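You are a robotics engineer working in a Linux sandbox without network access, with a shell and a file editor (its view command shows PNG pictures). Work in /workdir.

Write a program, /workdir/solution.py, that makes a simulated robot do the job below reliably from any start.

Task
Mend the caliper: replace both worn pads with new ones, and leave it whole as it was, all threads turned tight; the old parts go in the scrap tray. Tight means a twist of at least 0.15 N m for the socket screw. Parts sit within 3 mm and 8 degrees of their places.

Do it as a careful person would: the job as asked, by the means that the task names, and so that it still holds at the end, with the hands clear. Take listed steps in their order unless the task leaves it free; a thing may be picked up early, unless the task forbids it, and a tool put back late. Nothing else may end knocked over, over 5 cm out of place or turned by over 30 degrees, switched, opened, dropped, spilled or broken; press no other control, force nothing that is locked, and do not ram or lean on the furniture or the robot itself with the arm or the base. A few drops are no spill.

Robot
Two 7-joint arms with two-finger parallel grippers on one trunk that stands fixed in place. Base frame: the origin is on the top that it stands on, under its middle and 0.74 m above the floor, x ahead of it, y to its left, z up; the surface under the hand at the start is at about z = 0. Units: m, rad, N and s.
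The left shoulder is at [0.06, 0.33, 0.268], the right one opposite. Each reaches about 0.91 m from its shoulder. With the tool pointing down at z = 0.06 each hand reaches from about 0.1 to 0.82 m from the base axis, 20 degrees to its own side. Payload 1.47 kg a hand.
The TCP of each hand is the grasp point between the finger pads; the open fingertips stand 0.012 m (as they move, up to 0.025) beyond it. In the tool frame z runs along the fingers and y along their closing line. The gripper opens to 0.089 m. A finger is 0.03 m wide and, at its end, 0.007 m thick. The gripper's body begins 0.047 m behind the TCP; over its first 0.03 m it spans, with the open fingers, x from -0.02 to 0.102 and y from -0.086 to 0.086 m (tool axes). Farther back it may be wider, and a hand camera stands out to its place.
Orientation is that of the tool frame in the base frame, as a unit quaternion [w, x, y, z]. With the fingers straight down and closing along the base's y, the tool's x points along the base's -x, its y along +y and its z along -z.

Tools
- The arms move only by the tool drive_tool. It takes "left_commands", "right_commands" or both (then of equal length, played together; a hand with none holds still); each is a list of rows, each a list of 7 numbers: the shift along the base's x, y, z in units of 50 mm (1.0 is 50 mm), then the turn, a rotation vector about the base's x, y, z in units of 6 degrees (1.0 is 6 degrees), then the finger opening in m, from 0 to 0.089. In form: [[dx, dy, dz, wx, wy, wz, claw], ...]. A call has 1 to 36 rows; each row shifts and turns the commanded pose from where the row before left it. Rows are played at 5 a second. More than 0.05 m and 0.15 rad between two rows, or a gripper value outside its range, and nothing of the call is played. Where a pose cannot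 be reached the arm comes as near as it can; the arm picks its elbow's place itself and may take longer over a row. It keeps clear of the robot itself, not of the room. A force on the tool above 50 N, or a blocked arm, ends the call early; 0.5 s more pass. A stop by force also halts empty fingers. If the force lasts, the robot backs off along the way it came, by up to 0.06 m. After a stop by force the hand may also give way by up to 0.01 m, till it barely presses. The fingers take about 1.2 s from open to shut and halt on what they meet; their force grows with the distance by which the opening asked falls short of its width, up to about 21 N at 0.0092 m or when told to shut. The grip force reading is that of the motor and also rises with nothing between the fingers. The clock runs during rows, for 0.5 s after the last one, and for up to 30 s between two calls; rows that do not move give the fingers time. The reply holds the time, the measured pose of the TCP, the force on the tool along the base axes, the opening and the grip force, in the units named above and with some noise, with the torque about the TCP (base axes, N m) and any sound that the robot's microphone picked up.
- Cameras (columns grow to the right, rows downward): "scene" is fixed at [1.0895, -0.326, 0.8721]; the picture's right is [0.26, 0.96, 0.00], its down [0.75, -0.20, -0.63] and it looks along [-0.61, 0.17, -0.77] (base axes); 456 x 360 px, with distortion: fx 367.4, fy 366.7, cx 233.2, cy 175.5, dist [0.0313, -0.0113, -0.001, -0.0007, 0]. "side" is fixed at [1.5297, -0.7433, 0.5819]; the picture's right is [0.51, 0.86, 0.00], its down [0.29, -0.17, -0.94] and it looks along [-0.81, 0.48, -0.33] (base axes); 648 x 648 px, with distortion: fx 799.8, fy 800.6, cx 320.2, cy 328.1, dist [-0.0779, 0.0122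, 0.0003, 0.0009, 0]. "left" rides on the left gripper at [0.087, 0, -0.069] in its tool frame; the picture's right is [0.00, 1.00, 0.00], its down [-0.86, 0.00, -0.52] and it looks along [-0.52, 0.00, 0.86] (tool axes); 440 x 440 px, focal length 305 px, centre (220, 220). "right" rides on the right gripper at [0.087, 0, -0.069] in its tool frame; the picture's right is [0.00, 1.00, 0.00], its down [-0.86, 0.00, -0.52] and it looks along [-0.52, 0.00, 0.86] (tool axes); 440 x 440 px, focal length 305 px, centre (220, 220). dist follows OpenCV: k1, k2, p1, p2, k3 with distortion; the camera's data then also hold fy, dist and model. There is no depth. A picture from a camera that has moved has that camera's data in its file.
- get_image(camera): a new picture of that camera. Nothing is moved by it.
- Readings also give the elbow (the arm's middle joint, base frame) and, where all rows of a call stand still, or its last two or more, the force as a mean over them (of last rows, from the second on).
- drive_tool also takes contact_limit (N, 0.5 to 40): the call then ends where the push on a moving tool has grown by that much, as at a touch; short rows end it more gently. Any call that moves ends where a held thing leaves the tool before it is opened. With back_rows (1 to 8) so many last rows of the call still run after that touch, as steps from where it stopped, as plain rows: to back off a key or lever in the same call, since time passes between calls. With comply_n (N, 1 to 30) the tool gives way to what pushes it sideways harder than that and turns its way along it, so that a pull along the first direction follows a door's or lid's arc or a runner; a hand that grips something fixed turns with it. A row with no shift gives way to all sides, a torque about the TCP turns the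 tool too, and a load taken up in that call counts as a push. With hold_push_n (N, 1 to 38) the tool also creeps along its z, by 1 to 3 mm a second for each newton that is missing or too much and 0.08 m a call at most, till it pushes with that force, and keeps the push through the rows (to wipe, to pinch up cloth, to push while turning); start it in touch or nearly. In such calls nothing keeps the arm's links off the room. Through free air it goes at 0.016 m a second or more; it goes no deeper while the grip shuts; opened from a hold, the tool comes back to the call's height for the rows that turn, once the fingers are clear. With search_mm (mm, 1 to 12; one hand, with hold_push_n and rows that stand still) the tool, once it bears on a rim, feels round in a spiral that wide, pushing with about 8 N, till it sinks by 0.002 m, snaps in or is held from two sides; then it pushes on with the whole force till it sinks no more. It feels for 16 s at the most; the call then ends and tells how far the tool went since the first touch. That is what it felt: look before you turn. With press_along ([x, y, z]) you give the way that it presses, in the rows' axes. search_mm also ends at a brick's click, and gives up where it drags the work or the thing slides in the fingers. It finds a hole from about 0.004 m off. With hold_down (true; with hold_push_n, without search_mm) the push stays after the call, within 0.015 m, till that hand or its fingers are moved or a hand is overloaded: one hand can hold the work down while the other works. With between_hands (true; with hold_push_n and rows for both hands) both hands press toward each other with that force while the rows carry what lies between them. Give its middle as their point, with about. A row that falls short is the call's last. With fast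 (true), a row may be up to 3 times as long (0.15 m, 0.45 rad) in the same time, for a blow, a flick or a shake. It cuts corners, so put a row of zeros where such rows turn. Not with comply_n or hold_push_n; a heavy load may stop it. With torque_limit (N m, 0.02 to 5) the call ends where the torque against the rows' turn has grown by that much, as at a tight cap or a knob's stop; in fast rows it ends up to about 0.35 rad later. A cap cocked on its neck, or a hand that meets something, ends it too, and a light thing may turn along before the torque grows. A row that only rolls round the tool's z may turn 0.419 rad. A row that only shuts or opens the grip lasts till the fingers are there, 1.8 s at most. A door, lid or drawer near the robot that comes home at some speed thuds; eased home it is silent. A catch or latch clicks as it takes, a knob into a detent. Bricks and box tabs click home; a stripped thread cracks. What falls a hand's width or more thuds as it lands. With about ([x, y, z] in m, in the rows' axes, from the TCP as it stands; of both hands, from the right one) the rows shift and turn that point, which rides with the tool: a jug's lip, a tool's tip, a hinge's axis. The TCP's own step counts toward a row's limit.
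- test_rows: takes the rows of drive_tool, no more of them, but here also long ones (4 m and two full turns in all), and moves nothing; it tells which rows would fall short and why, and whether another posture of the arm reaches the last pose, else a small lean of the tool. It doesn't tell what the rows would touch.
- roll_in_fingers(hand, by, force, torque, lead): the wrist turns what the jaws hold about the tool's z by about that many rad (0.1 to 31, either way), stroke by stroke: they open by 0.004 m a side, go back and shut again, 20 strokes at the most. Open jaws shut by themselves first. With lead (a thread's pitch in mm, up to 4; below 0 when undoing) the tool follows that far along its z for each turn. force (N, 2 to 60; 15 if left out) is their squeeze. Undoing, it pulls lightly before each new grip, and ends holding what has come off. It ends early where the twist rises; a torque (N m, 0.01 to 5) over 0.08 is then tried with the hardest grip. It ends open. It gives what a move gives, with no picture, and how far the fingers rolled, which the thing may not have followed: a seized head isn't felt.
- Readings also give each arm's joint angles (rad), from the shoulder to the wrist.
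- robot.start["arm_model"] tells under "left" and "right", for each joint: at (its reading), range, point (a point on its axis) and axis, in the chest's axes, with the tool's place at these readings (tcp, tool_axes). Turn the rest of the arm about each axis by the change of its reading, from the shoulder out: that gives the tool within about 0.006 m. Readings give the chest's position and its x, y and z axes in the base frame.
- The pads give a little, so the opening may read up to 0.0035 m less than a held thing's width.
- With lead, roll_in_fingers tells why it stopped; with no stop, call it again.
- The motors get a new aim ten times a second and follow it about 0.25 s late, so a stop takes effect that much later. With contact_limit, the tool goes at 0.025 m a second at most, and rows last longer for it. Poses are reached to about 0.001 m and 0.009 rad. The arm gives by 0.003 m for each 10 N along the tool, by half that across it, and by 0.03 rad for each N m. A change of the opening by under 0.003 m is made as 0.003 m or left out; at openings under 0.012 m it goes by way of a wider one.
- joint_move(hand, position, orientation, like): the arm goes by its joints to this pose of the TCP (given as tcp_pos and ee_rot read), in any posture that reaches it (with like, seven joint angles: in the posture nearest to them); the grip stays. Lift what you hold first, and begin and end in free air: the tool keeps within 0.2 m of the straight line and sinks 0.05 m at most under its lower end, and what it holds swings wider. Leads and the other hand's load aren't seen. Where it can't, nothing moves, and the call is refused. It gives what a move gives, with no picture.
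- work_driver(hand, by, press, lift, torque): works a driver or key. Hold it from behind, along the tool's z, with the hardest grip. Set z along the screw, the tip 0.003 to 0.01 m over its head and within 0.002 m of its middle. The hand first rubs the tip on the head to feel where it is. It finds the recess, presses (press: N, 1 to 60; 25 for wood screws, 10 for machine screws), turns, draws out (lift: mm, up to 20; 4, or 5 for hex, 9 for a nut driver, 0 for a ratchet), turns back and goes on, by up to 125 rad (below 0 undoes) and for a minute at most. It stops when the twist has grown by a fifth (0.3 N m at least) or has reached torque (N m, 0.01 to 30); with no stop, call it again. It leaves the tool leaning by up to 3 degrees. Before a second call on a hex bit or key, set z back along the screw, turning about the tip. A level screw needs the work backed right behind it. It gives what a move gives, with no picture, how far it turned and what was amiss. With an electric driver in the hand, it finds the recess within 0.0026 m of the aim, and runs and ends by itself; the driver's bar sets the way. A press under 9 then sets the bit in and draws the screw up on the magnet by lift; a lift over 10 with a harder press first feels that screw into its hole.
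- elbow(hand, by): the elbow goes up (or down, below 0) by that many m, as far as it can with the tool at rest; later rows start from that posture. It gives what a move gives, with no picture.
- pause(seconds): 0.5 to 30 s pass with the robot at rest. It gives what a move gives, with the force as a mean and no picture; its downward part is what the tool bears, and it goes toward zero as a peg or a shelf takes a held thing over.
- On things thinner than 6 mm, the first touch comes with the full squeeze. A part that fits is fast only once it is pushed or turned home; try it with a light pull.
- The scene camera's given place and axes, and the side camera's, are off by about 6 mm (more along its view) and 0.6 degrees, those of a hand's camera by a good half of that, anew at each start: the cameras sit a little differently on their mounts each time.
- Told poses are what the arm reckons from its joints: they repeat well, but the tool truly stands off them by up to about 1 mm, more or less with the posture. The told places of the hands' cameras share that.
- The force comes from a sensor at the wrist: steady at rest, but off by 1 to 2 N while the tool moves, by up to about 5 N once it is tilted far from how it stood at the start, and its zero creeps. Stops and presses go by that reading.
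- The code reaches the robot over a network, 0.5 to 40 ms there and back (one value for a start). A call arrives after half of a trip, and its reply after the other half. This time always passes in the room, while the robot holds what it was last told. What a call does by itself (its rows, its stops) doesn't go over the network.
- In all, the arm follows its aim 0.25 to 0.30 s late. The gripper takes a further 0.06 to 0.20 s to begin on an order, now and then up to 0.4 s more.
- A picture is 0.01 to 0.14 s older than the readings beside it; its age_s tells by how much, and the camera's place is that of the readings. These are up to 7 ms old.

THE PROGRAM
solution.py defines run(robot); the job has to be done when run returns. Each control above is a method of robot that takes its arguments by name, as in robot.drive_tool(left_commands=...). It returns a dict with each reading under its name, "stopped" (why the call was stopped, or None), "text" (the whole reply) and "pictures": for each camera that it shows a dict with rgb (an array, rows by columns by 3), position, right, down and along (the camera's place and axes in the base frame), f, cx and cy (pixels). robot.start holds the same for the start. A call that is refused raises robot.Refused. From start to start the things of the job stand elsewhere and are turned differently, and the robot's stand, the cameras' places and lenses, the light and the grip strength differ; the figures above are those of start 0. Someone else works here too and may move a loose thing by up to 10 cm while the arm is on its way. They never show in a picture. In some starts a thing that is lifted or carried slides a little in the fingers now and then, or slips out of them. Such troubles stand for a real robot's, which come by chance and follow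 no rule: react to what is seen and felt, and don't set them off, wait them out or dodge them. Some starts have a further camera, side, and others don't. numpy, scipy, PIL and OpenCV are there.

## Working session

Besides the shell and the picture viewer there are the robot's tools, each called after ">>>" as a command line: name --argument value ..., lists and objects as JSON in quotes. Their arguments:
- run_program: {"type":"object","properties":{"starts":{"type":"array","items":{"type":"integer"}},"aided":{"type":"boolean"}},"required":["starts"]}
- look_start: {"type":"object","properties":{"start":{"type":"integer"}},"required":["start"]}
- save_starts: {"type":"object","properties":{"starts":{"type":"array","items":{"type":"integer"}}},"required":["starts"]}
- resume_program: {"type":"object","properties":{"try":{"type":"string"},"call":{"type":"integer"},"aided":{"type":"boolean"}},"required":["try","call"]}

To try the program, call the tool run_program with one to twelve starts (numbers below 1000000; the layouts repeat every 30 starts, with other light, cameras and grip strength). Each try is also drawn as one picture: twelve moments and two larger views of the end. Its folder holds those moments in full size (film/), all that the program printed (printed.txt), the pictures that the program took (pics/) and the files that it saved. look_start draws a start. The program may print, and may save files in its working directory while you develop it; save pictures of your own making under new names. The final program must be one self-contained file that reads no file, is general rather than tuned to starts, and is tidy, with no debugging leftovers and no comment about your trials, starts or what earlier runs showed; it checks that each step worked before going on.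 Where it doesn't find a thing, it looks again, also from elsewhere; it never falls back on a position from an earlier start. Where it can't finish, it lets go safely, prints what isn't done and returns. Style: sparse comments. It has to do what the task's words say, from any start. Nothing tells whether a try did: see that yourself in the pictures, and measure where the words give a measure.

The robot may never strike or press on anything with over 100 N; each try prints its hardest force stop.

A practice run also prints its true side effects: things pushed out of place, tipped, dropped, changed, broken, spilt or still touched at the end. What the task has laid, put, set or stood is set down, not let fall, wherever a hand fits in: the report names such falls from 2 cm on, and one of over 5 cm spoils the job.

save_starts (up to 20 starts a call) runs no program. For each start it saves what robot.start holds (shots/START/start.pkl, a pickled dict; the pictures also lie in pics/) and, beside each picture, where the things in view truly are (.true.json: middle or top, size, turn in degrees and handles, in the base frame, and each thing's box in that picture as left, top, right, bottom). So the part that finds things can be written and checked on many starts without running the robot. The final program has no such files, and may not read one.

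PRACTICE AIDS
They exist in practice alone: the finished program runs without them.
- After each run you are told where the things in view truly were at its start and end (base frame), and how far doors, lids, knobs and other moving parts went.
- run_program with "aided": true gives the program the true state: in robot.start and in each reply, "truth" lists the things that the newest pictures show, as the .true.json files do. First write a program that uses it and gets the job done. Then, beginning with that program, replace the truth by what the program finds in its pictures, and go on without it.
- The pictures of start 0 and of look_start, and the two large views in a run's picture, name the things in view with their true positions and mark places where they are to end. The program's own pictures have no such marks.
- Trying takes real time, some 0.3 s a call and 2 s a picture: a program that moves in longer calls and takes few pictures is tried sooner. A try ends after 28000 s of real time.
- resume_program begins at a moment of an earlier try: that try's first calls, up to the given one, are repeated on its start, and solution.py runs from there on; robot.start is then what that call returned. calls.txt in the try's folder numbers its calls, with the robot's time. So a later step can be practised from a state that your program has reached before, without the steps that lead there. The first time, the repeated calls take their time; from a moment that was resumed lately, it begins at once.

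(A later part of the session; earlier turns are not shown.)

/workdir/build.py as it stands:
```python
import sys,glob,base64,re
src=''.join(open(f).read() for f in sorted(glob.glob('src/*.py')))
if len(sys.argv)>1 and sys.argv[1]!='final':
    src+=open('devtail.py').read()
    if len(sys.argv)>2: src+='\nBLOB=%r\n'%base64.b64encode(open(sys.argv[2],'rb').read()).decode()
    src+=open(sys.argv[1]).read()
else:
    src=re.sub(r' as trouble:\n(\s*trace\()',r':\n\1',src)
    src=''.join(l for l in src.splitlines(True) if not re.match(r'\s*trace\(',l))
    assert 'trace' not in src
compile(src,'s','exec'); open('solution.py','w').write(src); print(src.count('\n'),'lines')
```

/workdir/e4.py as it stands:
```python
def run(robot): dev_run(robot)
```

```bash
cd /workdir && cat src/70_screws.py src/80_job.py devtail.py
```

```text
# ---------------------------------------------------------------- screws

PITCH, THREAD, SOCKET = 1.25 * MM, 7.3 * MM, 4.3 * MM
HEAD_TOP, BAR_TOP = 0.128, 0.1285
TIGHT = 0.35


class Fitter(Keeper):
    """Turns the screws with the key, stroke by stroke, and follows them by the depth of its tip."""

    def head(self, end):
        """The top of a screw's head when it is home."""
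        return at(self.things['caliper'].pose, (0, end * 0.058, HEAD_TOP))

    def sweep(self, head, hold):
        """The widest range of the key's yaw, in whole sixths of a turn, that the arm can follow over a head."""
        step, good = rad(5), []
        for yaw in np.arange(72) * step:
            postures = [self.arm.posture(flat(*head[:2], yaw, head[2] + h) @ inv(hold), roll=2.73) for h in (0, 0.03)]
            good.append(all(p is not None for p in postures) and self.room(postures[:1], 0.018) > 0.008)
        count, first = max((len(list(itertools.takewhile(bool, good[k:] + good[:k]))), k) for k in range(72))
        middle, half = (first + (count - 1) / 2) * step, np.clip((count - 1) // 12, 0, 5) * np.pi / 6
        return middle - half, middle + half

    def take_key(self):
        if self.held:
            return
        key, heads = self.things['key'], [self.head(end) for end in (-1, 1)]
        choice = []
        for grip in sorted(GRIPS[KEY], key=lambda grip: grip.cost):
            if all(grip.cost <= other.cost for other in choice) and self.reaches(key.pose @ grip.tool, grip) is not None:
                span = min(np.ptp(self.sweep(head, inv(grip.tool))) for head in heads)
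                choice += [grip._replace(cost=grip.cost + max(4 - span, 0))] * int(span > 1)
        if not choice:
            raise Trouble('the key cannot be worked on the screws')
        self.take(key, lambda: [(0, key.pose)], choice)

    def return_key(self, square=False):
        """Puts the key into its holder; if square, turned as it stood at first."""
        key, holder = self.things['key'], self.things['holder']
        for _ in range(4):
            if key.base is holder and not (square and abs(key.pose[:3, 0] @ holder.pose[:3, 0]) > 0.35):
                return
            if not self.held:
                self.take(key, lambda: self.homes(key)[holder])
            self.bring_home(key)
            if not key.base:
                break
        raise Trouble('the key is not back in its holder')

    def key_at(self, point, yaw):
        return flat(*point[:2], yaw, point[2]) @ inv(self.hold)

    def tip(self, tool):
        return at(tool, self.hold[:3, 3])

    def key_yaw(self, near):
        return near + wrap(yaw_of(self.arm.aim @ self.hold) - near)

    def arc(self, point, start, end, step=0.41):
        """Steps that turn the key on its tip; they may be long only as far as the hand just rolls."""
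        tool = inv(self.hold)
        rolls = norm(tool[:2, 2]) < np.sin(rad(12.5))
        step = min(step, max(0.14, rolls * 1.5 * MM / max(norm(tool[:2, 3]), MM)))
        count = max(int(np.ceil(abs(end - start) / step)), 1)
        return [(self.key_at(point, yaw), 0) for yaw in np.linspace(start, end, count + 1)[1:]]

    def press(self, steps, **options):
        """Plays steps while the key is pushed down."""
        arm = self.arm
        done = arm.play(steps, hold_push_n=5, press_along=[0, 0, -1], **options)
        arm.aim = raised(arm.aim, arm.pose[2, 3] - arm.aim[2, 3] - done * 1.5 * MM)
        self.check_hold()

    def hop(self, point, height):
        """Lifts the key's tip to height and takes it over to point."""
        arm = self.arm
        way = [arm.aim, raised(arm.aim, max(height - self.tip(arm.aim)[2], 0))]
        way += [self.key_at(np.r_[point[:2], z], self.key_yaw(0)) for z in (height, point[2])]
        arm.play([step for A, B in zip(way, way[1:]) for step in arm.leg(A, B) + [(B, 0)]])
        self.check_move()

    def feel(self, point, gap):
        """Touches down on a point from gap above it. Gives how much higher the tip came to rest."""
        self.hop(point + Z * gap, HEAD_TOP + 0.017)
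        self.press([(self.arm.aim, 0)] * 8)
        trace('felt', self.tip(self.arm.pose)[2] - point[2], self.arm.force)
        return self.tip(self.arm.pose)[2] - point[2]

    def feel_screw(self, end):
        """Feels the key's length on the bar and then the rim of a screw's head. Gives how far that stands out."""
        arm, caliper = self.arm, self.things['caliper']
        longer = self.feel(at(caliper.pose, (0, end * 0.026, BAR_TOP)), 0.005)
        self.hold = inv(arm.pose) @ raised(arm.pose @ self.hold, -longer)
        return self.feel(at(caliper.pose, (0, end * 0.0525, HEAD_TOP)), THREAD + 0.006)

    def show_key(self, end, way):
        """Takes the key over the caliper, to where its tip shows against the bare bench. False if there is no way."""
        arm, caliper = self.arm, self.things['caliper']
        over_bar = at(caliper.pose, (0, end * 0.026, BAR_TOP + 0.03))
        spots = at(caliper.pose, sorted(grid(X, Y, 0.12, 0.02), key=norm) + np.array([0, end * 0.01, BAR_TOP + 0.022]))
        for yaw in np.linspace(*self.sweep(self.head(end), self.hold)[::way], 20):
            eye = (self.key_at(np.zeros(3), yaw) @ CAMERA_IN_TOOL)[:3, 3]
            for spot in spots if arm.posture(self.key_at(over_bar, yaw), roll=2.75) is not None else ():
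                behind = spot - eye * spot[2] / eye[2] + grid(X, Y, 0.02, 0.02)
                bare = not hidden(spot + eye, behind, placed(caliper.pose, CALIPER.boxes)).any()
                route = bare and self.route(self.key_at(spot, yaw), arm.opening)
                if route:
                    self.travel(self.key_at(spot, yaw), route=route)
                    return True
        return False

    def ready_key(self, end, way):
        """Sights the key and the caliper, and gives the key's sweep. Grips the key anew if it has slid far."""
        for _ in range(8):
            self.take_key()
            if self.show_key(end, way):
                view = self.arm.view()
                self.gauge(view)
                self.locate(self.things['caliper'], view)
                slide = gap_between(inv(self.grasp.tool), self.hold)
                first, last = self.sweep(self.head(end), self.hold)
                if -0.009 < slide[2] < 0.013 and abs(slide[4]) < 0.08 and first < last:
                    return first, last
            self.return_key()
        raise Trouble('the key does not stay put in the fingers')

    def draw_key(self, height):
        """Draws the key up till its tip is at height, working it loose if it binds."""
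        arm = self.arm
        for wiggle in (0.05, -0.1, 0.1, -0.1, 0.1, 0):
            free = arm.move(raised(arm.aim, max(height - self.tip(arm.aim)[2], 0)), 0.004, contact_limit=10)
            self.check_hold()
            if free and self.tip(arm.pose)[2] > height - 1.5 * MM:
                return
            trace('BINDS', free, arm.force, arm.moment, self.tip(arm.pose)[2] - height)
            arm.aim = raised(arm.aim, arm.pose[2, 3] - arm.aim[2, 3])
            if not free:
                arm.play(self.arc(self.tip(arm.aim) - Z * MM, self.key_yaw(0), self.key_yaw(0) + wiggle) * 2)
        raise Trouble('the key is stuck in a screw')

    def stroke(self, head, rise, start, end, step=0.41, **options):
        """Sets the key into a head that stands at rise and turns it. Gives the rise that its tip then tells."""
        arm = self.arm
        over = head + Z * (rise + 0.0035)
        self.draw_key(max(over[2], self.tip(arm.pose)[2] + 0.003))
        trace('  drawn', (self.tip(arm.pose) - head) * 1000, arm.force)
        back = self.arc(self.tip(arm.aim), self.key_yaw((start + end) / 2), start)
        arm.play(back + arm.leg(back[-1][0], self.key_at(over, start)))
        self.check_move()
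        arm.settle(arm.aim, self.hold[:3, 3], 0.7 * MM)
        trace('  poised', (self.tip(arm.pose) - over) * 1000, arm.force, arm.moment)
        self.press([(arm.aim, 0)] * 3 + self.arc(over, start, end, step), **options)
        trace('stroke', (self.tip(arm.pose) - head) * 1000 + [0, 0, 4.3], arm.force, arm.moment, arm.joints[[2, 6]], arm.stopped)
        return self.tip(arm.pose)[2] - head[2] + SOCKET

    def tighten(self, head, end):
        """Goes on turning a seated screw in small steps. True once the twist is well over what is asked."""
        arm = self.arm
        yaw, twist = self.key_yaw(end + 2.6), 0
        while twist < TIGHT and yaw > end - 0.1:
            steps = self.arc(np.r_[head[:2], self.tip(arm.aim)[2]], yaw, yaw - 0.1, 0.05)
            self.press(steps + steps[-1:] * 2)
            twist, yaw = arm.moment[2], yaw - 0.1
            trace('tighten', twist, self.tip(arm.pose)[2] - head[2] + SOCKET)
        for _ in range(8):
            if arm.moment[2] > 0.08:
                arm.play(self.arc(self.tip(arm.aim), yaw, yaw + 0.04) * 2)
                yaw += 0.04
                trace('eased', arm.moment)
        return twist >= TIGHT

    def run_out(self, head, rise, first, last):
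        """Undoes a screw by the rest of its thread, and on while it still rises. False if the key misses."""
        gain = (last - first) / (2 * np.pi) * PITCH
        left, risen = THREAD - rise + PITCH, 0
        while left > 0 or risen > 0.75 * gain or rise < THREAD - 0.002:
            told = self.stroke(head, rise, first, last)
            if not -0.0028 < told - rise < gain + 0.0024 or left < -3 * PITCH:
                return False
            told = np.clip(told, rise, min(rise + gain + 0.5 * MM, THREAD))
            left, risen, rise = left - gain, told - rise, told
        return True

    def run_in(self, head, rise, first, last):
        """Does a screw up till it is tight, or till the key misses or the screw won't go on. True if tight."""
        gain, idle = (first - last) / (2 * np.pi) * PITCH, 0
        while idle < 2 * PITCH:
            near = rise - idle < gain + 0.6 * MM
            told = self.stroke(head, rise, first, last, 0.14 if near else 0.41, torque_limit=0.15)
            if not -0.002 - gain < told - rise < 0.0027:
                break
            idle, rise = (0, told) if told < rise - 0.3 * MM else (idle + gain, rise)
            if self.arm.stopped and (rise - idle > 0.002 or self.tighten(head, last)):
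                return rise - idle <= 0.002
        return False

    def work_screw(self, end, undo):
        """Turns a screw out till it is free of its thread, or in till it is tight."""
        way, run = (1, self.run_out) if undo else (-1, self.run_in)
        done, best, fumbles = False, -np.inf, 0
        while fumbles < len(FUMBLES) - 1:
            first, last = self.ready_key(end, -way if done else way)[::way]
            rise = self.feel_screw(end)
            if not -0.002 < rise < THREAD + 0.003:
                fumbles += 3
                continue
            best, fumbles = (way * rise, 0) if way * rise > best + 0.5 * MM else (best, fumbles + 1)
            if done and (rise > THREAD + (-0.8 if fumbles else 0.3) * MM if undo else rise < 0.9 * MM):
                return self.draw_key(HEAD_TOP + 0.025)
            done = run(self.head(end) + FUMBLES[fumbles] * 1.3, rise, first, last)
            self.draw_key(HEAD_TOP + 0.023)
            if fumbles % 4 == 3 and not done:
                self.return_key()
        self.draw_key(HEAD_TOP + 0.025)
        raise Unturned('a screw could not be turned ' + ('out' if undo else 'tight'))

# ---------------------------------------------------------------- the job

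class Job(Fitter):
    def prepare(self):
        self.things, self.near = {}, []
        self.find_caliper()
        self.find_leaflet()
        self.calibrate()
        caliper = self.things['caliper']
        self.add('bar', BAR, BAR_SEAT, caliper)
        _, holder, rack = (self.find(name) for name in ('tray', 'holder', 'rack'))
        rack.shape, holder.shape = RACK, HOLDER
        self.add('key', KEY, KEY_IN_HOLDER, holder)
        for k in (0, 1):
            self.add(f'new pad {k + 1}', NEW_PAD, PADS_IN_RACK[k], rack)
            self.add(f'worn pad {k + 1}', WORN_PAD, PAD_SEATS[k], caliper)
            self.add(f'spring {k + 1}', SPRING, SPRING_SEATS[k], caliper)

    def set_aside(self, name):
        part = self.things[name]
        if part.base or part.pose[2, 3] > 0.01:
            self.put(None, self.take(part, lambda: self.free_places(part)), 0.02, 0.008)

    def take_off_bar(self):
        try:
            self.set_aside('bar')
        except Stuck:
            for end in (-1, 1):
                self.work_screw(end, True)
            raise

    def scrap(self, name):
        pad, tray = self.things[name], self.things['tray']
        if pad.base is tray:
            return
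        place = self.take(pad, lambda: self.tray_places((56, 46, 36, 20)), [g for g in PAD_GRIPS if g.width > 0.02])
        self.put(tray, inv(tray.pose) @ place, 0.045, 0.03)
        foot = pad.pose[:3, 3] * [1, 1, 0] + Z * 0.009
        pad.pose = pose(foot, turn(np.cross(pad.pose[:3, 2], -Z) * np.arcsin(pad.pose[2, 2])) @ pad.pose[:3, :3])
        view = self.look(tray.pose[:3, 3], 0.33)
        if view and self.locate(tray, view):
            self.lose(pad, 'may have missed the tray')

    def fit(self, name, seats, entry, slack=3.5 * MM):
        """Puts a part into one of the seats, which are given in the caliper's frame."""
        part, caliper = self.things[name], self.things['caliper']
        for tries_left in range(3, -1, -1):
            if part.base is caliper:
                misses = [gap_between(caliper.pose @ seat, part.pose) for seat in seats]
                trace('fitted', name, min(misses, key=norm))
                if any(norm(miss[:3]) < 2.6 * MM and norm(miss[3:]) < rad(6) for miss in misses):
                    return
            if tries_left:
                place = self.take(part, lambda: [(0, caliper.pose @ seat) for seat in seats])
                seat = min(seats, key=lambda seat: norm(gap_between(caliper.pose @ seat, place)))
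                self.put(caliper, seat, entry, slack)
        raise Trouble(f'the {name} does not sit right')

    def fit_pad(self, k):
        pad = self.things[f'new pad {k + 1}']
        self.fit(pad.name, self.pad_seats(pad, self.things['caliper'], NEW_PAD_SEATS), 0.054)

    def fit_spring(self, k):
        caliper = self.things['caliper']
        pad = min((inv(caliper.pose) @ t.pose for t in self.things.values() if t.shape is NEW_PAD),
                  key=lambda T: norm(T[:3, 3] - SPRING_SEATS[k][:3, 3]))
        x, y, _ = at(pad, Z * 0.06)
        seat = SPRING_SEATS[k].copy()
        seat[:2, 3] = x, (y + seat[1, 3]) / 2
        self.fit(f'spring {k + 1}', [seat, seat @ spin(Z * np.pi)], 0.022)

    def fit_screw(self, k):
        """Looks for a screw in its hole in the bar, and puts it there if it is not."""
        name, caliper = f'screw {k + 1}', self.things['caliper']
        if name not in self.things:
            self.add(name, SCREW, SCREW_SEATS[k], caliper)
        screw = self.things[name]
        view = screw.base and self.look(screw.pose[:3, 3], 0.2)
        if view:
            screw.pose, share = sight(SCREW, screw.pose, view, spread_of(4, 4, 1, 1, 1, 1), self.boxes(screw))
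            trace('screw', share, gap_between(caliper.pose @ SCREW_SEATS[k], screw.pose))
            if share < 0.4:
                self.lose(screw, 'is not in the bar')
        self.fit(name, yawed(SCREW_SEATS[k], np.arange(0, 360, 10)), 0.02)

    def do_up(self, k):
        try:
            self.work_screw(2 * k - 1, False)
        except Unturned:
            self.return_key()
            self.fit_screw(k)
            raise

    def steps(self):
        both = (0, 1)
        return ([(f'undo screw {k + 1}', partial(self.work_screw, 2 * k - 1, True)) for k in both]
                + [('put the key down', self.return_key), ('take off the bar', self.take_off_bar)]
                + [(f'take off spring {k + 1}', partial(self.set_aside, f'spring {k + 1}')) for k in both]
                + [(f'scrap worn pad {k + 1}', partial(self.scrap, f'worn pad {k + 1}')) for k in both]
                + [(f'fit new pad {k + 1}', partial(self.fit_pad, k)) for k in both]
                + [(f'fit spring {k + 1}', partial(self.fit_spring, k)) for k in both]
                + [('fit the bar', partial(self.fit, 'bar', [BAR_SEAT, BAR_SEAT @ spin(Z * np.pi)], 0.02, 0.005))]
                + [(f'tighten screw {k + 1}', partial(self.do_up, k)) for k in both]
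                + [('put the key back', partial(self.return_key, True))])

    def attempt(self, step):
        """Does a step. Where it fails, puts things in order and tries again."""
        troubles = []
        while True:
            try:
                if troubles and 'key' in self.things:
                    self.recover()
                return step()
            except (Trouble, self.robot.Refused) as trouble:
                troubles.append(str(trouble))
                trace('TROUBLE', trouble)
                if len(troubles) > 11 or troubles.count(troubles[-1]) > 4:
                    raise

    def withdraw(self):
        """Sets down what the hand still holds and takes the hand up, clear of the work."""
        arm = self.arm
        with suppress(Trouble, self.robot.Refused):
            if self.held:
                self.rise(0.2, 0.01)
                self.bring_home(self.held)
        if self.held:
            arm.move(raised(arm.aim, -arm.aim[2, 3]), 0.01, contact_limit=5)
            arm.grip(self.grasp.claw)
        arm.move(raised(arm.aim, max(0.24 - arm.aim[2, 3], 0)), 0.02)


def run(robot):
    job = Job(robot)
    steps = [('find the things', job.prepare)] + job.steps()
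    for k, (_, step) in enumerate(steps):
        try:
            job.attempt(step)
        except (Trouble, robot.Refused) as trouble:
            print(f'Stopped: {trouble}. Not done: {", ".join(name for name, _ in steps[k:])}.')
            break
    else:
        print('Both pads are replaced and both screws are tight.')
    job.withdraw()

# ---- development only
import pickle, base64, traceback, time as _time
np.set_printoptions(precision=4, suppress=True, linewidth=200)
_LAST = {}
def trace(*a):
    out = []
    for x in a:
        if isinstance(x, np.ndarray) and x.shape == (6,): x = np.round(x * 1000, 1)
        if isinstance(x, (float, np.floating)): x = round(float(x), 4)
        if isinstance(x, str) and x.startswith('stopped in row'): x = x[:70].replace('the force on the tool changed by as m', 'TOUCH')
        out.append(x)
    head = '[%d %.0fs]' % (_LAST.get('n', 0), _LAST.get('t', 0))
    with open('log.txt', 'a') as f: print(head, *out, file=f)
    if a[0] in ('TROUBLE', 'FORCED DROP') and _LAST.get('said') != str(out):
        _LAST['said'] = str(out); print(head, *out)
class Spy:
    def __init__(s, robot, extra=None):
        s._r = robot; s.Refused = robot.Refused; s.start = dict(extra or {}); s.start.update(robot.start)
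        if extra: s.start['pictures'] = extra['pictures']
    def __getattr__(s, k):
        f = getattr(s._r, k)
        def g(**kw):
            r = f(**kw); _LAST['n'] = _LAST.get('n', 0) + 1; _LAST['t'] = r.get('t', _LAST.get('t', 0))
            for t in (r.get('truth') or []) if k == 'get_image' else []:
                if 'centre' in t:
                    key = (t['name'], tuple(t['centre']), t.get('yaw'))
                    if key not in _LAST.setdefault('seen', set()):
                        _LAST['seen'].add(key); _LAST['n'] > 16 and trace('     TRUE', t['name'], t['centre'], t.get('yaw'), t.get('size'))
            ex = [l for l in r['text'].split('\n') if l and not l.startswith(('left_', 'right_', 'chest', 't:', 'stops so far', 'left joints', 'right joints'))]
            if ex and k != 'get_image': trace('  <%s>' % k, ' | '.join(ex)[:330].replace('the force on the tool changed by as much as was asked; the commanded pose now lies on the row\'s line, as far along as the tool got', 'TOUCH'))
            return r
        return g
SHAPES = {k: v for k, v in globals().items() if isinstance(v, Shape)}
def save_state(job, tag):
    name = lambda s: next(k for k, v in SHAPES.items() if v is s)
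    st = dict(n=_LAST['n'], side=job.arm.side, mount=job.arm.mount, home=job.arm.home, claw=job.arm.claw, aim=job.arm.aim,
              things=[(t.name, name(t.shape), t.pose, t.base and t.base.name) for t in job.things.values()],
              seats={t.name: [(b.name, T) for b, T in t.seats] for t in job.things.values()}, lost=[t.name for t in job.things.values() if t.lost], held=job.held and job.held.name, hold=job.hold, grasp=tuple(getattr(job, 'grasp', ()) or ()), tag=tag,
              start={k: (v if k != 'pictures' else dict.fromkeys(v)) for k, v in job.robot.start.items() if k in ('arm_model', 'pictures')})
    pickle.dump(st, open('state_%03d.pkl' % _LAST['n'], 'wb')); trace('STATE', tag)
def load_state(cls, robot, blob):
    st = pickle.loads(base64.b64decode(blob)); _LAST['n'] = st['n']
    job = cls(Spy(robot, st['start'])); job.arm = a = [a for a in job.arms if a.side == st['side']][0]
    a.mount, a.home, a.claw, a.aim = st['mount'], st['home'], st['claw'], st['aim']
    for n, s, T, b in st['things']: job.add(n, SHAPES[s], T)
    for n, s, T, b in st['things']: job.things[n].base = b and job.things[b]
    job.held, job.hold = st['held'] and job.things[st['held']], st['hold']
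    for t in job.things.values():
        t.seats = [(job.things[b], T) for b, T in st['seats'][t.name]] if 'seats' in st else [(t.base, inv(t.base.pose) @ t.pose)] if t.base else []
    for n in st.get('lost', ()): job.things[n].lost = True
    if len(st['grasp']) == 5: job.grasp = Grip(*st['grasp'])
    return job, st['tag']

def dev_run(robot, stop=99):
    if 'BLOB' in globals():
        job, tag = load_state(Job, robot, BLOB); first = 0 if isinstance(tag, str) else tag
    else:
        job = Job(Spy(robot)); job.attempt(job.prepare); first = 0; save_state(job, 0)
        for t in job.things.values(): trace(t.name, t.pose[:3, 3], np.degrees(yaw_of(t.pose)))
    try:
        for k, (name, step) in list(enumerate(job.steps()))[first:stop]:
            trace('=====', k, name); _LAST['step'] = k; job.attempt(step); save_state(job, k + 1)
        job.withdraw(); print('ALL DONE')
    except Exception:
        trace(traceback.format_exc()); print(traceback.format_exc()[-300:]); job.arm.view(); job.fixed_views()
```

```bash
cd /workdir && python3 build.py e4.py && cp -r src src_v7
```

```text
1966 lines
```

>>> run_program --starts '[164,169,170,172,173,174,176,177,178,179]' --aided true

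```text
start 164: the program ran to its end; ended at 1801 s after 885 calls; force stops 0; side effects: none; picture: runs/051_start164/film.png
truly, at the start (base frame, m): new brake pad middle [0.748, -0.471, 0.04], turned 83.0 degrees; pad spring middle [0.724, -0.2, 0.099], turned 90.0 degrees; new brake pad middle [0.699, -0.465, 0.04], turned 83.0 degrees; pad spring middle [0.676, -0.2, 0.099], turned 90.0 degrees; retaining bar middle [0.7, -0.2, 0.119], turned 90.0 degrees; socket screw middle [0.758, -0.2, 0.114], turned 90.0 degrees; socket screw middle [0.642, -0.2, 0.114], turned 90.0 degrees; worn pad middle [0.722, -0.2, 0.072], turned 90.0 degrees; worn pad middle [0.678, -0.2, 0.072], turned -90.0 degrees; scrap tray top [0.673, 0.07, 0.004], turned 83.0 degrees; leaflet middle [0.42, -0.195, 0.133], turned 90.0 degrees; hex key middle [0.582, -0.506, 0.054], turned -166.0 degrees; scrap tray middle [0.673, 0.07, 0.015], turned 83.0 degrees; key holder middle [0.573, -0.472, 0.018], turned 104.0 degrees; brake caliper middle [0.7, -0.2, 0.072], turned 90.0 degrees
truly, at the end (base frame, m): new brake pad middle [0.719, -0.2, 0.072], turned 90.0 degrees; pad spring middle [0.723, -0.201, 0.099], turned 90.0 degrees; new brake pad middle [0.681, -0.2, 0.072], turned -90.0 degrees; pad spring middle [0.677, -0.199, 0.099], turned 90.0 degrees; retaining bar middle [0.701, -0.2, 0.119], turned 90.0 degrees; socket screw middle [0.758, -0.2, 0.114], turned -10.0 degrees; socket screw middle [0.642, -0.2, 0.114], turned 92.0 degrees; worn pad middle [0.679, 0.109, 0.009], turned 173.0 degrees; worn pad middle [0.671, 0.043, 0.009], turned -7.0 degrees; scrap tray top [0.673, 0.07, 0.004], turned 83.0 degrees; hex key middle [0.574, -0.502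, 0.054], turned -169.0 degrees; key holder middle [0.567, -0.468, 0.018], turned 101.0 degrees; pad holder middle [0.724, -0.468, 0.013], turned 83.0 degrees; brake caliper middle [0.7, -0.2, 0.072], turned 90.0 degrees; leaflet middle [0.42, -0.195, 0.133], turned 90.0 degrees
[32 65s] TROUBLE the rack is not to be seen
[137 253s] TROUBLE a screw could not be turned out
ALL DONE

start 169: the program ran to its end; ended at 945 s after 499 calls; force stops 0; side effects: none; picture: runs/051_start169/film.png
truly, at the start (base frame, m): new brake pad middle [0.767, -0.364, 0.04], turned 155.0 degrees; pad spring middle [0.583, -0.124, 0.099], turned 135.0 degrees; new brake pad middle [0.746, -0.409, 0.04], turned 155.0 degrees; pad spring middle [0.549, -0.158, 0.099], turned 135.0 degrees; retaining bar middle [0.566, -0.141, 0.119], turned 135.0 degrees; socket screw middle [0.607, -0.1, 0.114], turned 135.0 degrees; socket screw middle [0.525, -0.182, 0.114], turned 135.0 degrees; worn pad middle [0.582, -0.125, 0.072], turned 135.0 degrees; worn pad middle [0.55, -0.157, 0.072], turned -45.0 degrees; scrap tray top [0.309, 0.028, 0.004], turned 113.0 degrees; leaflet middle [0.344, -0.472, 0.133], turned 137.0 degrees; brake caliper middle [0.566, -0.141, 0.072], turned 135.0 degrees; hex key middle [0.592, -0.47, 0.054], turned -133.0 degrees; scrap tray middle [0.309, 0.028, 0.015], turned 113.0 degrees; key holder middle [0.566, -0.446, 0.018], turned 137.0 degrees
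truly, at the end (base frame, m): new brake pad middle [0.579, -0.128, 0.072], turned 135.0 degrees; pad spring middle [0.583, -0.124, 0.099], turned 135.0 degrees; new brake pad middle [0.552, -0.155, 0.072], turned -45.0 degrees; pad spring middle [0.548, -0.157, 0.099], turned 135.0 degrees; retaining bar middle [0.565, -0.141, 0.119], turned 135.0 degrees; socket screw middle [0.607, -0.1, 0.114], turned -88.0 degrees; socket screw middle [0.524, -0.182, 0.114], turned -42.0 degrees; worn pad middle [0.323, -0.009, 0.009], turned 24.0 degrees; worn pad middle [0.292, 0.069, 0.009], turned 24.0 degrees; scrap tray top [0.309, 0.028, 0.004], turned 113.0 degrees; hex key middle [0.588, -0.466, 0.054], turned -134.0 degrees; key holder middle [0.561, -0.443, 0.018], turned 136.0 degrees; leaflet middle [0.344, -0.472, 0.133], turned 137.0 degrees; pad holder middle [0.757, -0.385, 0.013], turned 155.0 degrees; brake caliper middle [0.565, -0.141, 0.072], turned 135.0 degrees
ALL DONE

start 170: the program ran to its end; ended at 1087 s after 591 calls; force stops 0; side effects: none; picture: runs/051_start170/film.png
truly, at the start (base frame, m): new brake pad middle [0.455, -0.083, 0.04], turned 47.0 degrees; pad spring middle [0.583, 0.124, 0.099], turned 45.0 degrees; new brake pad middle [0.419, -0.05, 0.04], turned 47.0 degrees; pad spring middle [0.549, 0.158, 0.099], turned 45.0 degrees; retaining bar middle [0.566, 0.141, 0.119], turned 45.0 degrees; socket screw middle [0.607, 0.1, 0.114], turned 45.0 degrees; socket screw middle [0.525, 0.182, 0.114], turned 45.0 degrees; worn pad middle [0.581, 0.126, 0.072], turned 45.0 degrees; worn pad middle [0.55, 0.157, 0.072], turned -135.0 degrees; scrap tray top [0.733, 0.486, 0.004], turned 55.0 degrees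; leaflet middle [0.34, 0.467, 0.133], turned 38.0 degrees; hex key middle [0.275, 0.038, 0.054], turned 109.0 degrees; brake caliper middle [0.566, 0.141, 0.072], turned 45.0 degrees; key holder middle [0.308, 0.05, 0.018], turned 19.0 degrees; pad holder middle [0.439, -0.068, 0.013], turned 47.0 degrees; scrap tray middle [0.733, 0.486, 0.015], turned 55.0 degrees
truly, at the end (base frame, m): new brake pad middle [0.579, 0.127, 0.072], turned 45.0 degrees; pad spring middle [0.582, 0.124, 0.099], turned 44.0 degrees; new brake pad middle [0.552, 0.155, 0.072], turned -135.0 degrees; pad spring middle [0.549, 0.158, 0.099], turned 45.0 degrees; retaining bar middle [0.566, 0.141, 0.119], turned 45.0 degrees; socket screw middle [0.606, 0.1, 0.114], turned -48.0 degrees; socket screw middle [0.525, 0.183, 0.114], turned 47.0 degrees; worn pad middle [0.755, 0.517, 0.009], turned 145.0 degrees; worn pad middle [0.717, 0.462, 0.009], turned -35.0 degrees; scrap tray top [0.733, 0.486, 0.004], turned 55.0 degrees; hex key middle [0.277, 0.038, 0.054], turned 110.0 degrees; key holder middle [0.31, 0.05, 0.018], turned 20.0 degrees; pad holder middle [0.437, -0.067, 0.013], turned 47.0 degrees; brake caliper middle [0.566, 0.141, 0.072], turned 45.0 degrees
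ALL DONE

start 172: the program ran to its end; ended at 937 s after 499 calls; force stops 0; side effects: none; picture: runs/051_start172/film.png
truly, at the start (base frame, m): new brake pad middle [0.063, -0.182, 0.04], turned -38.0 degrees; pad spring middle [0.266, -0.441, 0.099], turned -45.0 degrees; new brake pad middle [0.093, -0.143, 0.04], turned -38.0 degrees; pad spring middle [0.3, -0.407, 0.099], turned -45.0 degrees; retaining bar middle [0.283, -0.424, 0.119], turned -45.0 degrees; socket screw middle [0.242, -0.465, 0.114], turned -45.0 degrees; worn pad middle [0.267, -0.44, 0.072], turned -45.0 degrees; worn pad middle [0.299, -0.408, 0.072], turned 135.0 degrees; scrap tray top [0.59, -0.604, 0.004], turned -11.0 degrees; hex key middle [0.138, -0.045, 0.054], turned 74.0 degrees; leaflet middle [0.531, -0.115, 0.133], turned -35.0 degrees; key holder middle [0.171, -0.054, 0.018], turned -16.0 degrees; brake caliper middle [0.283, -0.424, 0.072], turned -45.0 degrees
truly, at the end (base frame, m): new brake pad middle [0.27, -0.438, 0.072], turned -45.0 degrees; pad spring middle [0.267, -0.442, 0.099], turned -45.0 degrees; new brake pad middle [0.297, -0.411, 0.072], turned 135.0 degrees; pad spring middle [0.3, -0.408, 0.099], turned -45.0 degrees; retaining bar middle [0.283, -0.424, 0.119], turned -45.0 degrees; socket screw middle [0.242, -0.465, 0.114], turned 87.0 degrees; socket screw middle [0.324, -0.383, 0.114], turned -1.0 degrees; worn pad middle [0.563, -0.598, 0.009], turned -102.0 degrees; worn pad middle [0.628, -0.611, 0.009], turned 79.0 degrees; scrap tray top [0.59, -0.604, 0.004], turned -11.0 degrees; hex key middle [0.137, -0.047, 0.054], turned 75.0 degrees; key holder middle [0.172, -0.054, 0.018], turned -15.0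 degrees; pad holder middle [0.076, -0.165, 0.013], turned -38.0 degrees; leaflet middle [0.531, -0.115, 0.133], turned -35.0 degrees; brake caliper middle [0.283, -0.424, 0.072], turned -45.0 degrees
[214 400s] TROUBLE the worn pad 2 has slipped out of the fingers
ALL DONE

start 173: the program ran to its end; ended at 1050 s after 579 calls; force stops 0; side effects: none; picture: runs/051_start173/film.png
truly, at the start (base frame, m): new brake pad middle [0.731, -0.348, 0.04], turned 121.0 degrees; pad spring middle [0.583, -0.124, 0.099], turned 135.0 degrees; new brake pad middle [0.689, -0.373, 0.04], turned 121.0 degrees; pad spring middle [0.549, -0.158, 0.099], turned 135.0 degrees; retaining bar middle [0.566, -0.141, 0.119], turned 135.0 degrees; socket screw middle [0.607, -0.1, 0.114], turned 135.0 degrees; socket screw middle [0.525, -0.182, 0.114], turned 135.0 degrees; worn pad middle [0.582, -0.125, 0.072], turned 135.0 degrees; worn pad middle [0.55, -0.157, 0.072], turned -45.0 degrees; scrap tray top [0.297, -0.034, 0.004], turned 141.0 degrees; brake caliper middle [0.566, -0.141, 0.072], turned 135.0 degrees; leaflet middle [0.352, -0.435, 0.133], turned 131.0 degrees; scrap tray middle [0.297, -0.034, 0.015], turned 141.0 degrees
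truly, at the end (base frame, m): new brake pad middle [0.731, -0.348, 0.04], turned 121.0 degrees; pad spring middle [0.581, -0.124, 0.099], turned 135.0 degrees; new brake pad middle [0.689, -0.373, 0.04], turned 121.0 degrees; pad spring middle [0.548, -0.158, 0.099], turned 135.0 degrees; retaining bar middle [0.565, -0.141, 0.119], turned 135.0 degrees; socket screw middle [0.606, -0.1, 0.122], turned 48.0 degrees; socket screw middle [0.524, -0.182, 0.122], turned 50.0 degrees; worn pad middle [0.581, -0.125, 0.072], turned 135.0 degrees; worn pad middle [0.549, -0.157, 0.072], turned -45.0 degrees; scrap tray top [0.297, -0.034, 0.004], turned 141.0 degrees; hex key middle [0.516, -0.174, 0.178], turned 50.0 degrees; brake caliper middle [0.565, -0.141, 0.072], turned 135.0 degrees; pad holder middle [0.712, -0.36, 0.013], turned 121.0 degrees; key holder middle [0.622, -0.43, 0.018], turned 133.0 degrees
[233 451s] TROUBLE a screw could not be turned out
[262 501s] TROUBLE the key has slipped out of the fingers
[323 603s] TROUBLE the key is lost
^^
  File "solution.py", line 1537, in recover
    self.restore(part)
    ~~~~~~~~~~~~^^^^^^
  File "solution.py", line 1524, in restore
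    self.hunt(part)
    ~~~~~~~~~^^^^^^
  File "solution.py", line 1506, in hunt
    raise Trouble(f'the {part.name} is lost')
<run_path>.Trouble: the key is lost

start 174: the program ran to its end; ended at 840 s after 446 calls; force stops 0; side effects: none; picture: runs/051_start174/film.png
truly, at the start (base frame, m): new brake pad middle [0.397, 0.652, 0.04], turned -105.0 degrees; pad spring middle [0.266, 0.441, 0.099], turned -135.0 degrees; new brake pad middle [0.444, 0.64, 0.04], turned -105.0 degrees; pad spring middle [0.3, 0.407, 0.099], turned -135.0 degrees; retaining bar middle [0.283, 0.424, 0.119], turned -135.0 degrees; socket screw middle [0.242, 0.465, 0.114], turned -135.0 degrees; socket screw middle [0.324, 0.383, 0.114], turned -135.0 degrees; worn pad middle [0.267, 0.44, 0.072], turned -135.0 degrees; worn pad middle [0.299, 0.408, 0.072], turned 45.0 degrees; scrap tray top [0.202, 0.195, 0.004], turned -116.0 degrees; brake caliper middle [0.283, 0.424, 0.072], turned -135.0 degrees; leaflet middle [0.517, 0.128, 0.133], turned -144.0 degrees; pad holder middle [0.418, 0.647, 0.013], turned -105.0 degrees; hex key middle [0.654, 0.474, 0.054], turned -73.0 degrees; key holder middle [0.621, 0.464, 0.018], turned -163.0 degrees; scrap tray middle [0.202, 0.195, 0.015], turned -116.0 degrees
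truly, at the end (base frame, m): new brake pad middle [0.27, 0.438, 0.072], turned -135.0 degrees; pad spring middle [0.267, 0.442, 0.099], turned -135.0 degrees; new brake pad middle [0.297, 0.411, 0.072], turned 45.0 degrees; pad spring middle [0.3, 0.408, 0.099], turned -135.0 degrees; retaining bar middle [0.283, 0.425, 0.119], turned -135.0 degrees; socket screw middle [0.242, 0.465, 0.114], turned 4.0 degrees; socket screw middle [0.324, 0.383, 0.114], turned 76.0 degrees; worn pad middle [0.189, 0.168, 0.009], turned -26.0 degrees; worn pad middle [0.218, 0.228, 0.009], turned 154.0 degrees; scrap tray top [0.202, 0.195, 0.004], turned -116.0 degrees; hex key middle [0.654, 0.474, 0.054], turned -73.0 degrees; key holder middle [0.621, 0.464, 0.018], turned -163.0 degrees; pad holder middle [0.418, 0.646, 0.013], turned -105.0 degrees; leaflet middle [0.517, 0.128, 0.133], turned -144.0 degrees; brake caliper middle [0.283, 0.424, 0.072], turned -135.0 degrees
ALL DONE

start 176: the program ran to its end; ended at 1014 s after 526 calls; force stops 0; side effects: none; picture: runs/051_start176/film.png
truly, at the start (base frame, m): new brake pad middle [0.5, 0.644, 0.04], turned -129.0 degrees; pad spring middle [0.266, 0.441, 0.099], turned -135.0 degrees; new brake pad middle [0.538, 0.613, 0.04], turned -129.0 degrees; pad spring middle [0.3, 0.407, 0.099], turned -135.0 degrees; retaining bar middle [0.283, 0.424, 0.119], turned -135.0 degrees; socket screw middle [0.242, 0.465, 0.114], turned -135.0 degrees; socket screw middle [0.324, 0.383, 0.114], turned -135.0 degrees; worn pad middle [0.267, 0.44, 0.072], turned -135.0 degrees; worn pad middle [0.299, 0.408, 0.072], turned 45.0 degrees; scrap tray top [0.202, 0.121, 0.004], turned -139.0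 degrees; leaflet middle [0.591, 0.217, 0.133], turned -148.0 degrees; brake caliper middle [0.283, 0.424, 0.072], turned -135.0 degrees; scrap tray middle [0.202, 0.121, 0.015], turned -139.0 degrees; hex key middle [0.668, 0.568, 0.054], turned -40.0 degrees; pad holder middle [0.518, 0.63, 0.013], turned -129.0 degrees; key holder middle [0.645, 0.541, 0.018], turned -130.0 degrees
truly, at the end (base frame, m): new brake pad middle [0.297, 0.411, 0.072], turned 45.0 degrees; pad spring middle [0.267, 0.442, 0.099], turned -135.0 degrees; new brake pad middle [0.27, 0.438, 0.072], turned -135.0 degrees; pad spring middle [0.3, 0.408, 0.099], turned -135.0 degrees; retaining bar middle [0.283, 0.424, 0.119], turned -135.0 degrees; socket screw middle [0.242, 0.465, 0.114], turned -140.0 degrees; socket screw middle [0.324, 0.383, 0.114], turned -20.0 degrees; worn pad middle [0.167, 0.089, 0.009], turned 132.0 degrees; worn pad middle [0.224, 0.138, 0.009], turned -48.0 degrees; scrap tray top [0.202, 0.121, 0.004], turned -139.0 degrees; hex key middle [0.67, 0.568, 0.054], turned -40.0 degrees; key holder middle [0.646, 0.542, 0.018], turned -131.0 degrees; pad holder middle [0.517, 0.63, 0.013], turned -129.0 degrees; leaflet middle [0.591, 0.217, 0.133], turned -148.0 degrees; brake caliper middle [0.283, 0.424, 0.072], turned -135.0 degrees
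[353 640s] TROUBLE the bar has slipped out of the fingers
ALL DONE

start 177: the program ran to its end; ended at 865 s after 468 calls; force stops 0; side effects: none; picture: runs/051_start177/film.png
truly, at the start (base frame, m): new brake pad middle [0.771, -0.308, 0.04], turned 161.0 degrees; pad spring middle [0.512, -0.124, 0.099], turned 135.0 degrees; new brake pad middle [0.755, -0.354, 0.04], turned 161.0 degrees; pad spring middle [0.478, -0.158, 0.099], turned 135.0 degrees; retaining bar middle [0.495, -0.141, 0.119], turned 135.0 degrees; socket screw middle [0.536, -0.1, 0.114], turned 135.0 degrees; socket screw middle [0.454, -0.182, 0.114], turned 135.0 degrees; worn pad middle [0.511, -0.125, 0.072], turned 135.0 degrees; worn pad middle [0.479, -0.157, 0.072], turned -45.0 degrees; scrap tray top [0.229, 0.006, 0.004], turned 131.0 degrees; leaflet middle [0.333, -0.461, 0.133], turned 129.0 degrees; hex key middle [0.6, -0.42, 0.054], turned -128.0 degrees; brake caliper middle [0.495, -0.141, 0.072], turned 135.0 degrees; key holder middle [0.573, -0.398, 0.018], turned 142.0 degrees; scrap tray middle [0.229, 0.006, 0.015], turned 131.0 degrees
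truly, at the end (base frame, m): new brake pad middle [0.508, -0.127, 0.072], turned 135.0 degrees; pad spring middle [0.51, -0.124, 0.099], turned 135.0 degrees; new brake pad middle [0.481, -0.155, 0.072], turned -45.0 degrees; pad spring middle [0.477, -0.157, 0.099], turned 135.0 degrees; retaining bar middle [0.495, -0.14, 0.119], turned 135.0 degrees; socket screw middle [0.536, -0.1, 0.114], turned -28.0 degrees; socket screw middle [0.454, -0.182, 0.114], turned -91.0 degrees; worn pad middle [0.252, -0.021, 0.009], turned 41.0 degrees; worn pad middle [0.201, 0.039, 0.009], turned 41.0 degrees; scrap tray top [0.229, 0.006, 0.004], turned 131.0 degrees; hex key middle [0.598, -0.422, 0.054], turned -128.0 degrees; key holder middle [0.571, -0.397, 0.018], turned 141.0 degrees; pad holder middle [0.763, -0.329, 0.013], turned 161.0 degrees; leaflet middle [0.333, -0.461, 0.133], turned 129.0 degrees; brake caliper middle [0.495, -0.141, 0.072], turned 135.0 degrees
[220 405s] TROUBLE the arm fell short of its place
ALL DONE

start 178: the program ran to its end; ended at 837 s after 452 calls; force stops 0; side effects: none; picture: runs/051_start178/film.png
truly, at the start (base frame, m): new brake pad middle [0.44, 0.617, 0.04], turned -146.0 degrees; pad spring middle [0.266, 0.441, 0.099], turned -135.0 degrees; new brake pad middle [0.467, 0.576, 0.04], turned -146.0 degrees; pad spring middle [0.3, 0.407, 0.099], turned -135.0 degrees; retaining bar middle [0.283, 0.424, 0.119], turned -135.0 degrees; socket screw middle [0.242, 0.465, 0.114], turned -135.0 degrees; socket screw middle [0.324, 0.383, 0.114], turned -135.0 degrees; worn pad middle [0.267, 0.44, 0.072], turned -135.0 degrees; worn pad middle [0.299, 0.408, 0.072], turned 45.0 degrees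; scrap tray top [0.133, 0.141, 0.004], turned -170.0 degrees; leaflet middle [0.514, 0.123, 0.133], turned -146.0 degrees; scrap tray middle [0.133, 0.141, 0.015], turned -170.0 degrees; brake caliper middle [0.283, 0.424, 0.072], turned -135.0 degrees
truly, at the end (base frame, m): new brake pad middle [0.296, 0.411, 0.072], turned 45.0 degrees; pad spring middle [0.265, 0.441, 0.099], turned -135.0 degrees; new brake pad middle [0.269, 0.438, 0.072], turned -135.0 degrees; pad spring middle [0.3, 0.407, 0.099], turned -135.0 degrees; retaining bar middle [0.282, 0.424, 0.119], turned -135.0 degrees; socket screw middle [0.241, 0.465, 0.114], turned -3.0 degrees; socket screw middle [0.324, 0.383, 0.114], turned 93.0 degrees; worn pad middle [0.163, 0.146, 0.009], turned -80.0 degrees; worn pad middle [0.095, 0.134, 0.009], turned -79.0 degrees; scrap tray top [0.133, 0.141, 0.004], turned -170.0 degrees; hex key middle [0.658, 0.571, 0.054], turned -73.0 degrees; key holder middle [0.623, 0.561, 0.018], turned -163.0 degrees; pad holder middle [0.452, 0.598, 0.013], turned -146.0 degrees; brake caliper middle [0.282, 0.424, 0.072], turned -135.0 degrees
ALL DONE

start 179: the program ran to its end; ended at 3102 s after 1707 calls; force stops 0; side effects: none; picture: runs/051_start179/film.png
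truly, at the start (base frame, m): new brake pad middle [0.7, -0.548, 0.04], turned 53.0 degrees; pad spring middle [0.724, -0.2, 0.099], turned 90.0 degrees; new brake pad middle [0.661, -0.519, 0.04], turned 53.0 degrees; pad spring middle [0.676, -0.2, 0.099], turned 90.0 degrees; retaining bar middle [0.7, -0.2, 0.119], turned 90.0 degrees; socket screw middle [0.758, -0.2, 0.114], turned 90.0 degrees; socket screw middle [0.642, -0.2, 0.114], turned 90.0 degrees; worn pad middle [0.722, -0.2, 0.072], turned 90.0 degrees; worn pad middle [0.678, -0.2, 0.072], turned -90.0 degrees; scrap tray top [0.675, 0.083, 0.004], turned 96.0 degrees; leaflet middle [0.424, -0.192, 0.133], turned 86.0 degrees; hex key middle [0.47, -0.541, 0.054], turned 177.0 degrees; scrap tray middle [0.675, 0.083, 0.015], turned 96.0 degrees; key holder middle [0.472, -0.506, 0.018], turned 87.0 degrees; brake caliper middle [0.7, -0.2, 0.072], turned 90.0 degrees
truly, at the end (base frame, m): new brake pad middle [0.719, -0.2, 0.072], turned 90.0 degrees; pad spring middle [0.724, -0.2, 0.099], turned 89.0 degrees; new brake pad middle [0.681, -0.2, 0.072], turned -90.0 degrees; pad spring middle [0.676, -0.201, 0.099], turned 90.0 degrees; retaining bar middle [0.701, -0.2, 0.119], turned 90.0 degrees; socket screw middle [0.758, -0.201, 0.114], turned -167.0 degrees; socket screw middle [0.642, -0.2, 0.114], turned 21.0 degrees; worn pad middle [0.675, 0.119, 0.009], turned -175.0 degrees; worn pad middle [0.678, 0.053, 0.009], turned 5.0 degrees; scrap tray top [0.675, 0.083, 0.004], turned 96.0 degrees; hex key middle [0.466, -0.526, 0.054], turned -5.0 degrees; key holder middle [0.47, -0.491, 0.018], turned 84.0 degrees; pad holder middle [0.681, -0.534, 0.013], turned 53.0 degrees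; leaflet middle [0.424, -0.191, 0.133], turned 86.0 degrees; brake caliper middle [0.7, -0.2, 0.072], turned 90.0 degrees
[414 839s] TROUBLE the key has slipped out of the fingers
[1059 1911s] TROUBLE the key is not back in its holder
[1314 2354s] TROUBLE a screw could not be turned tight
ALL DONE
```

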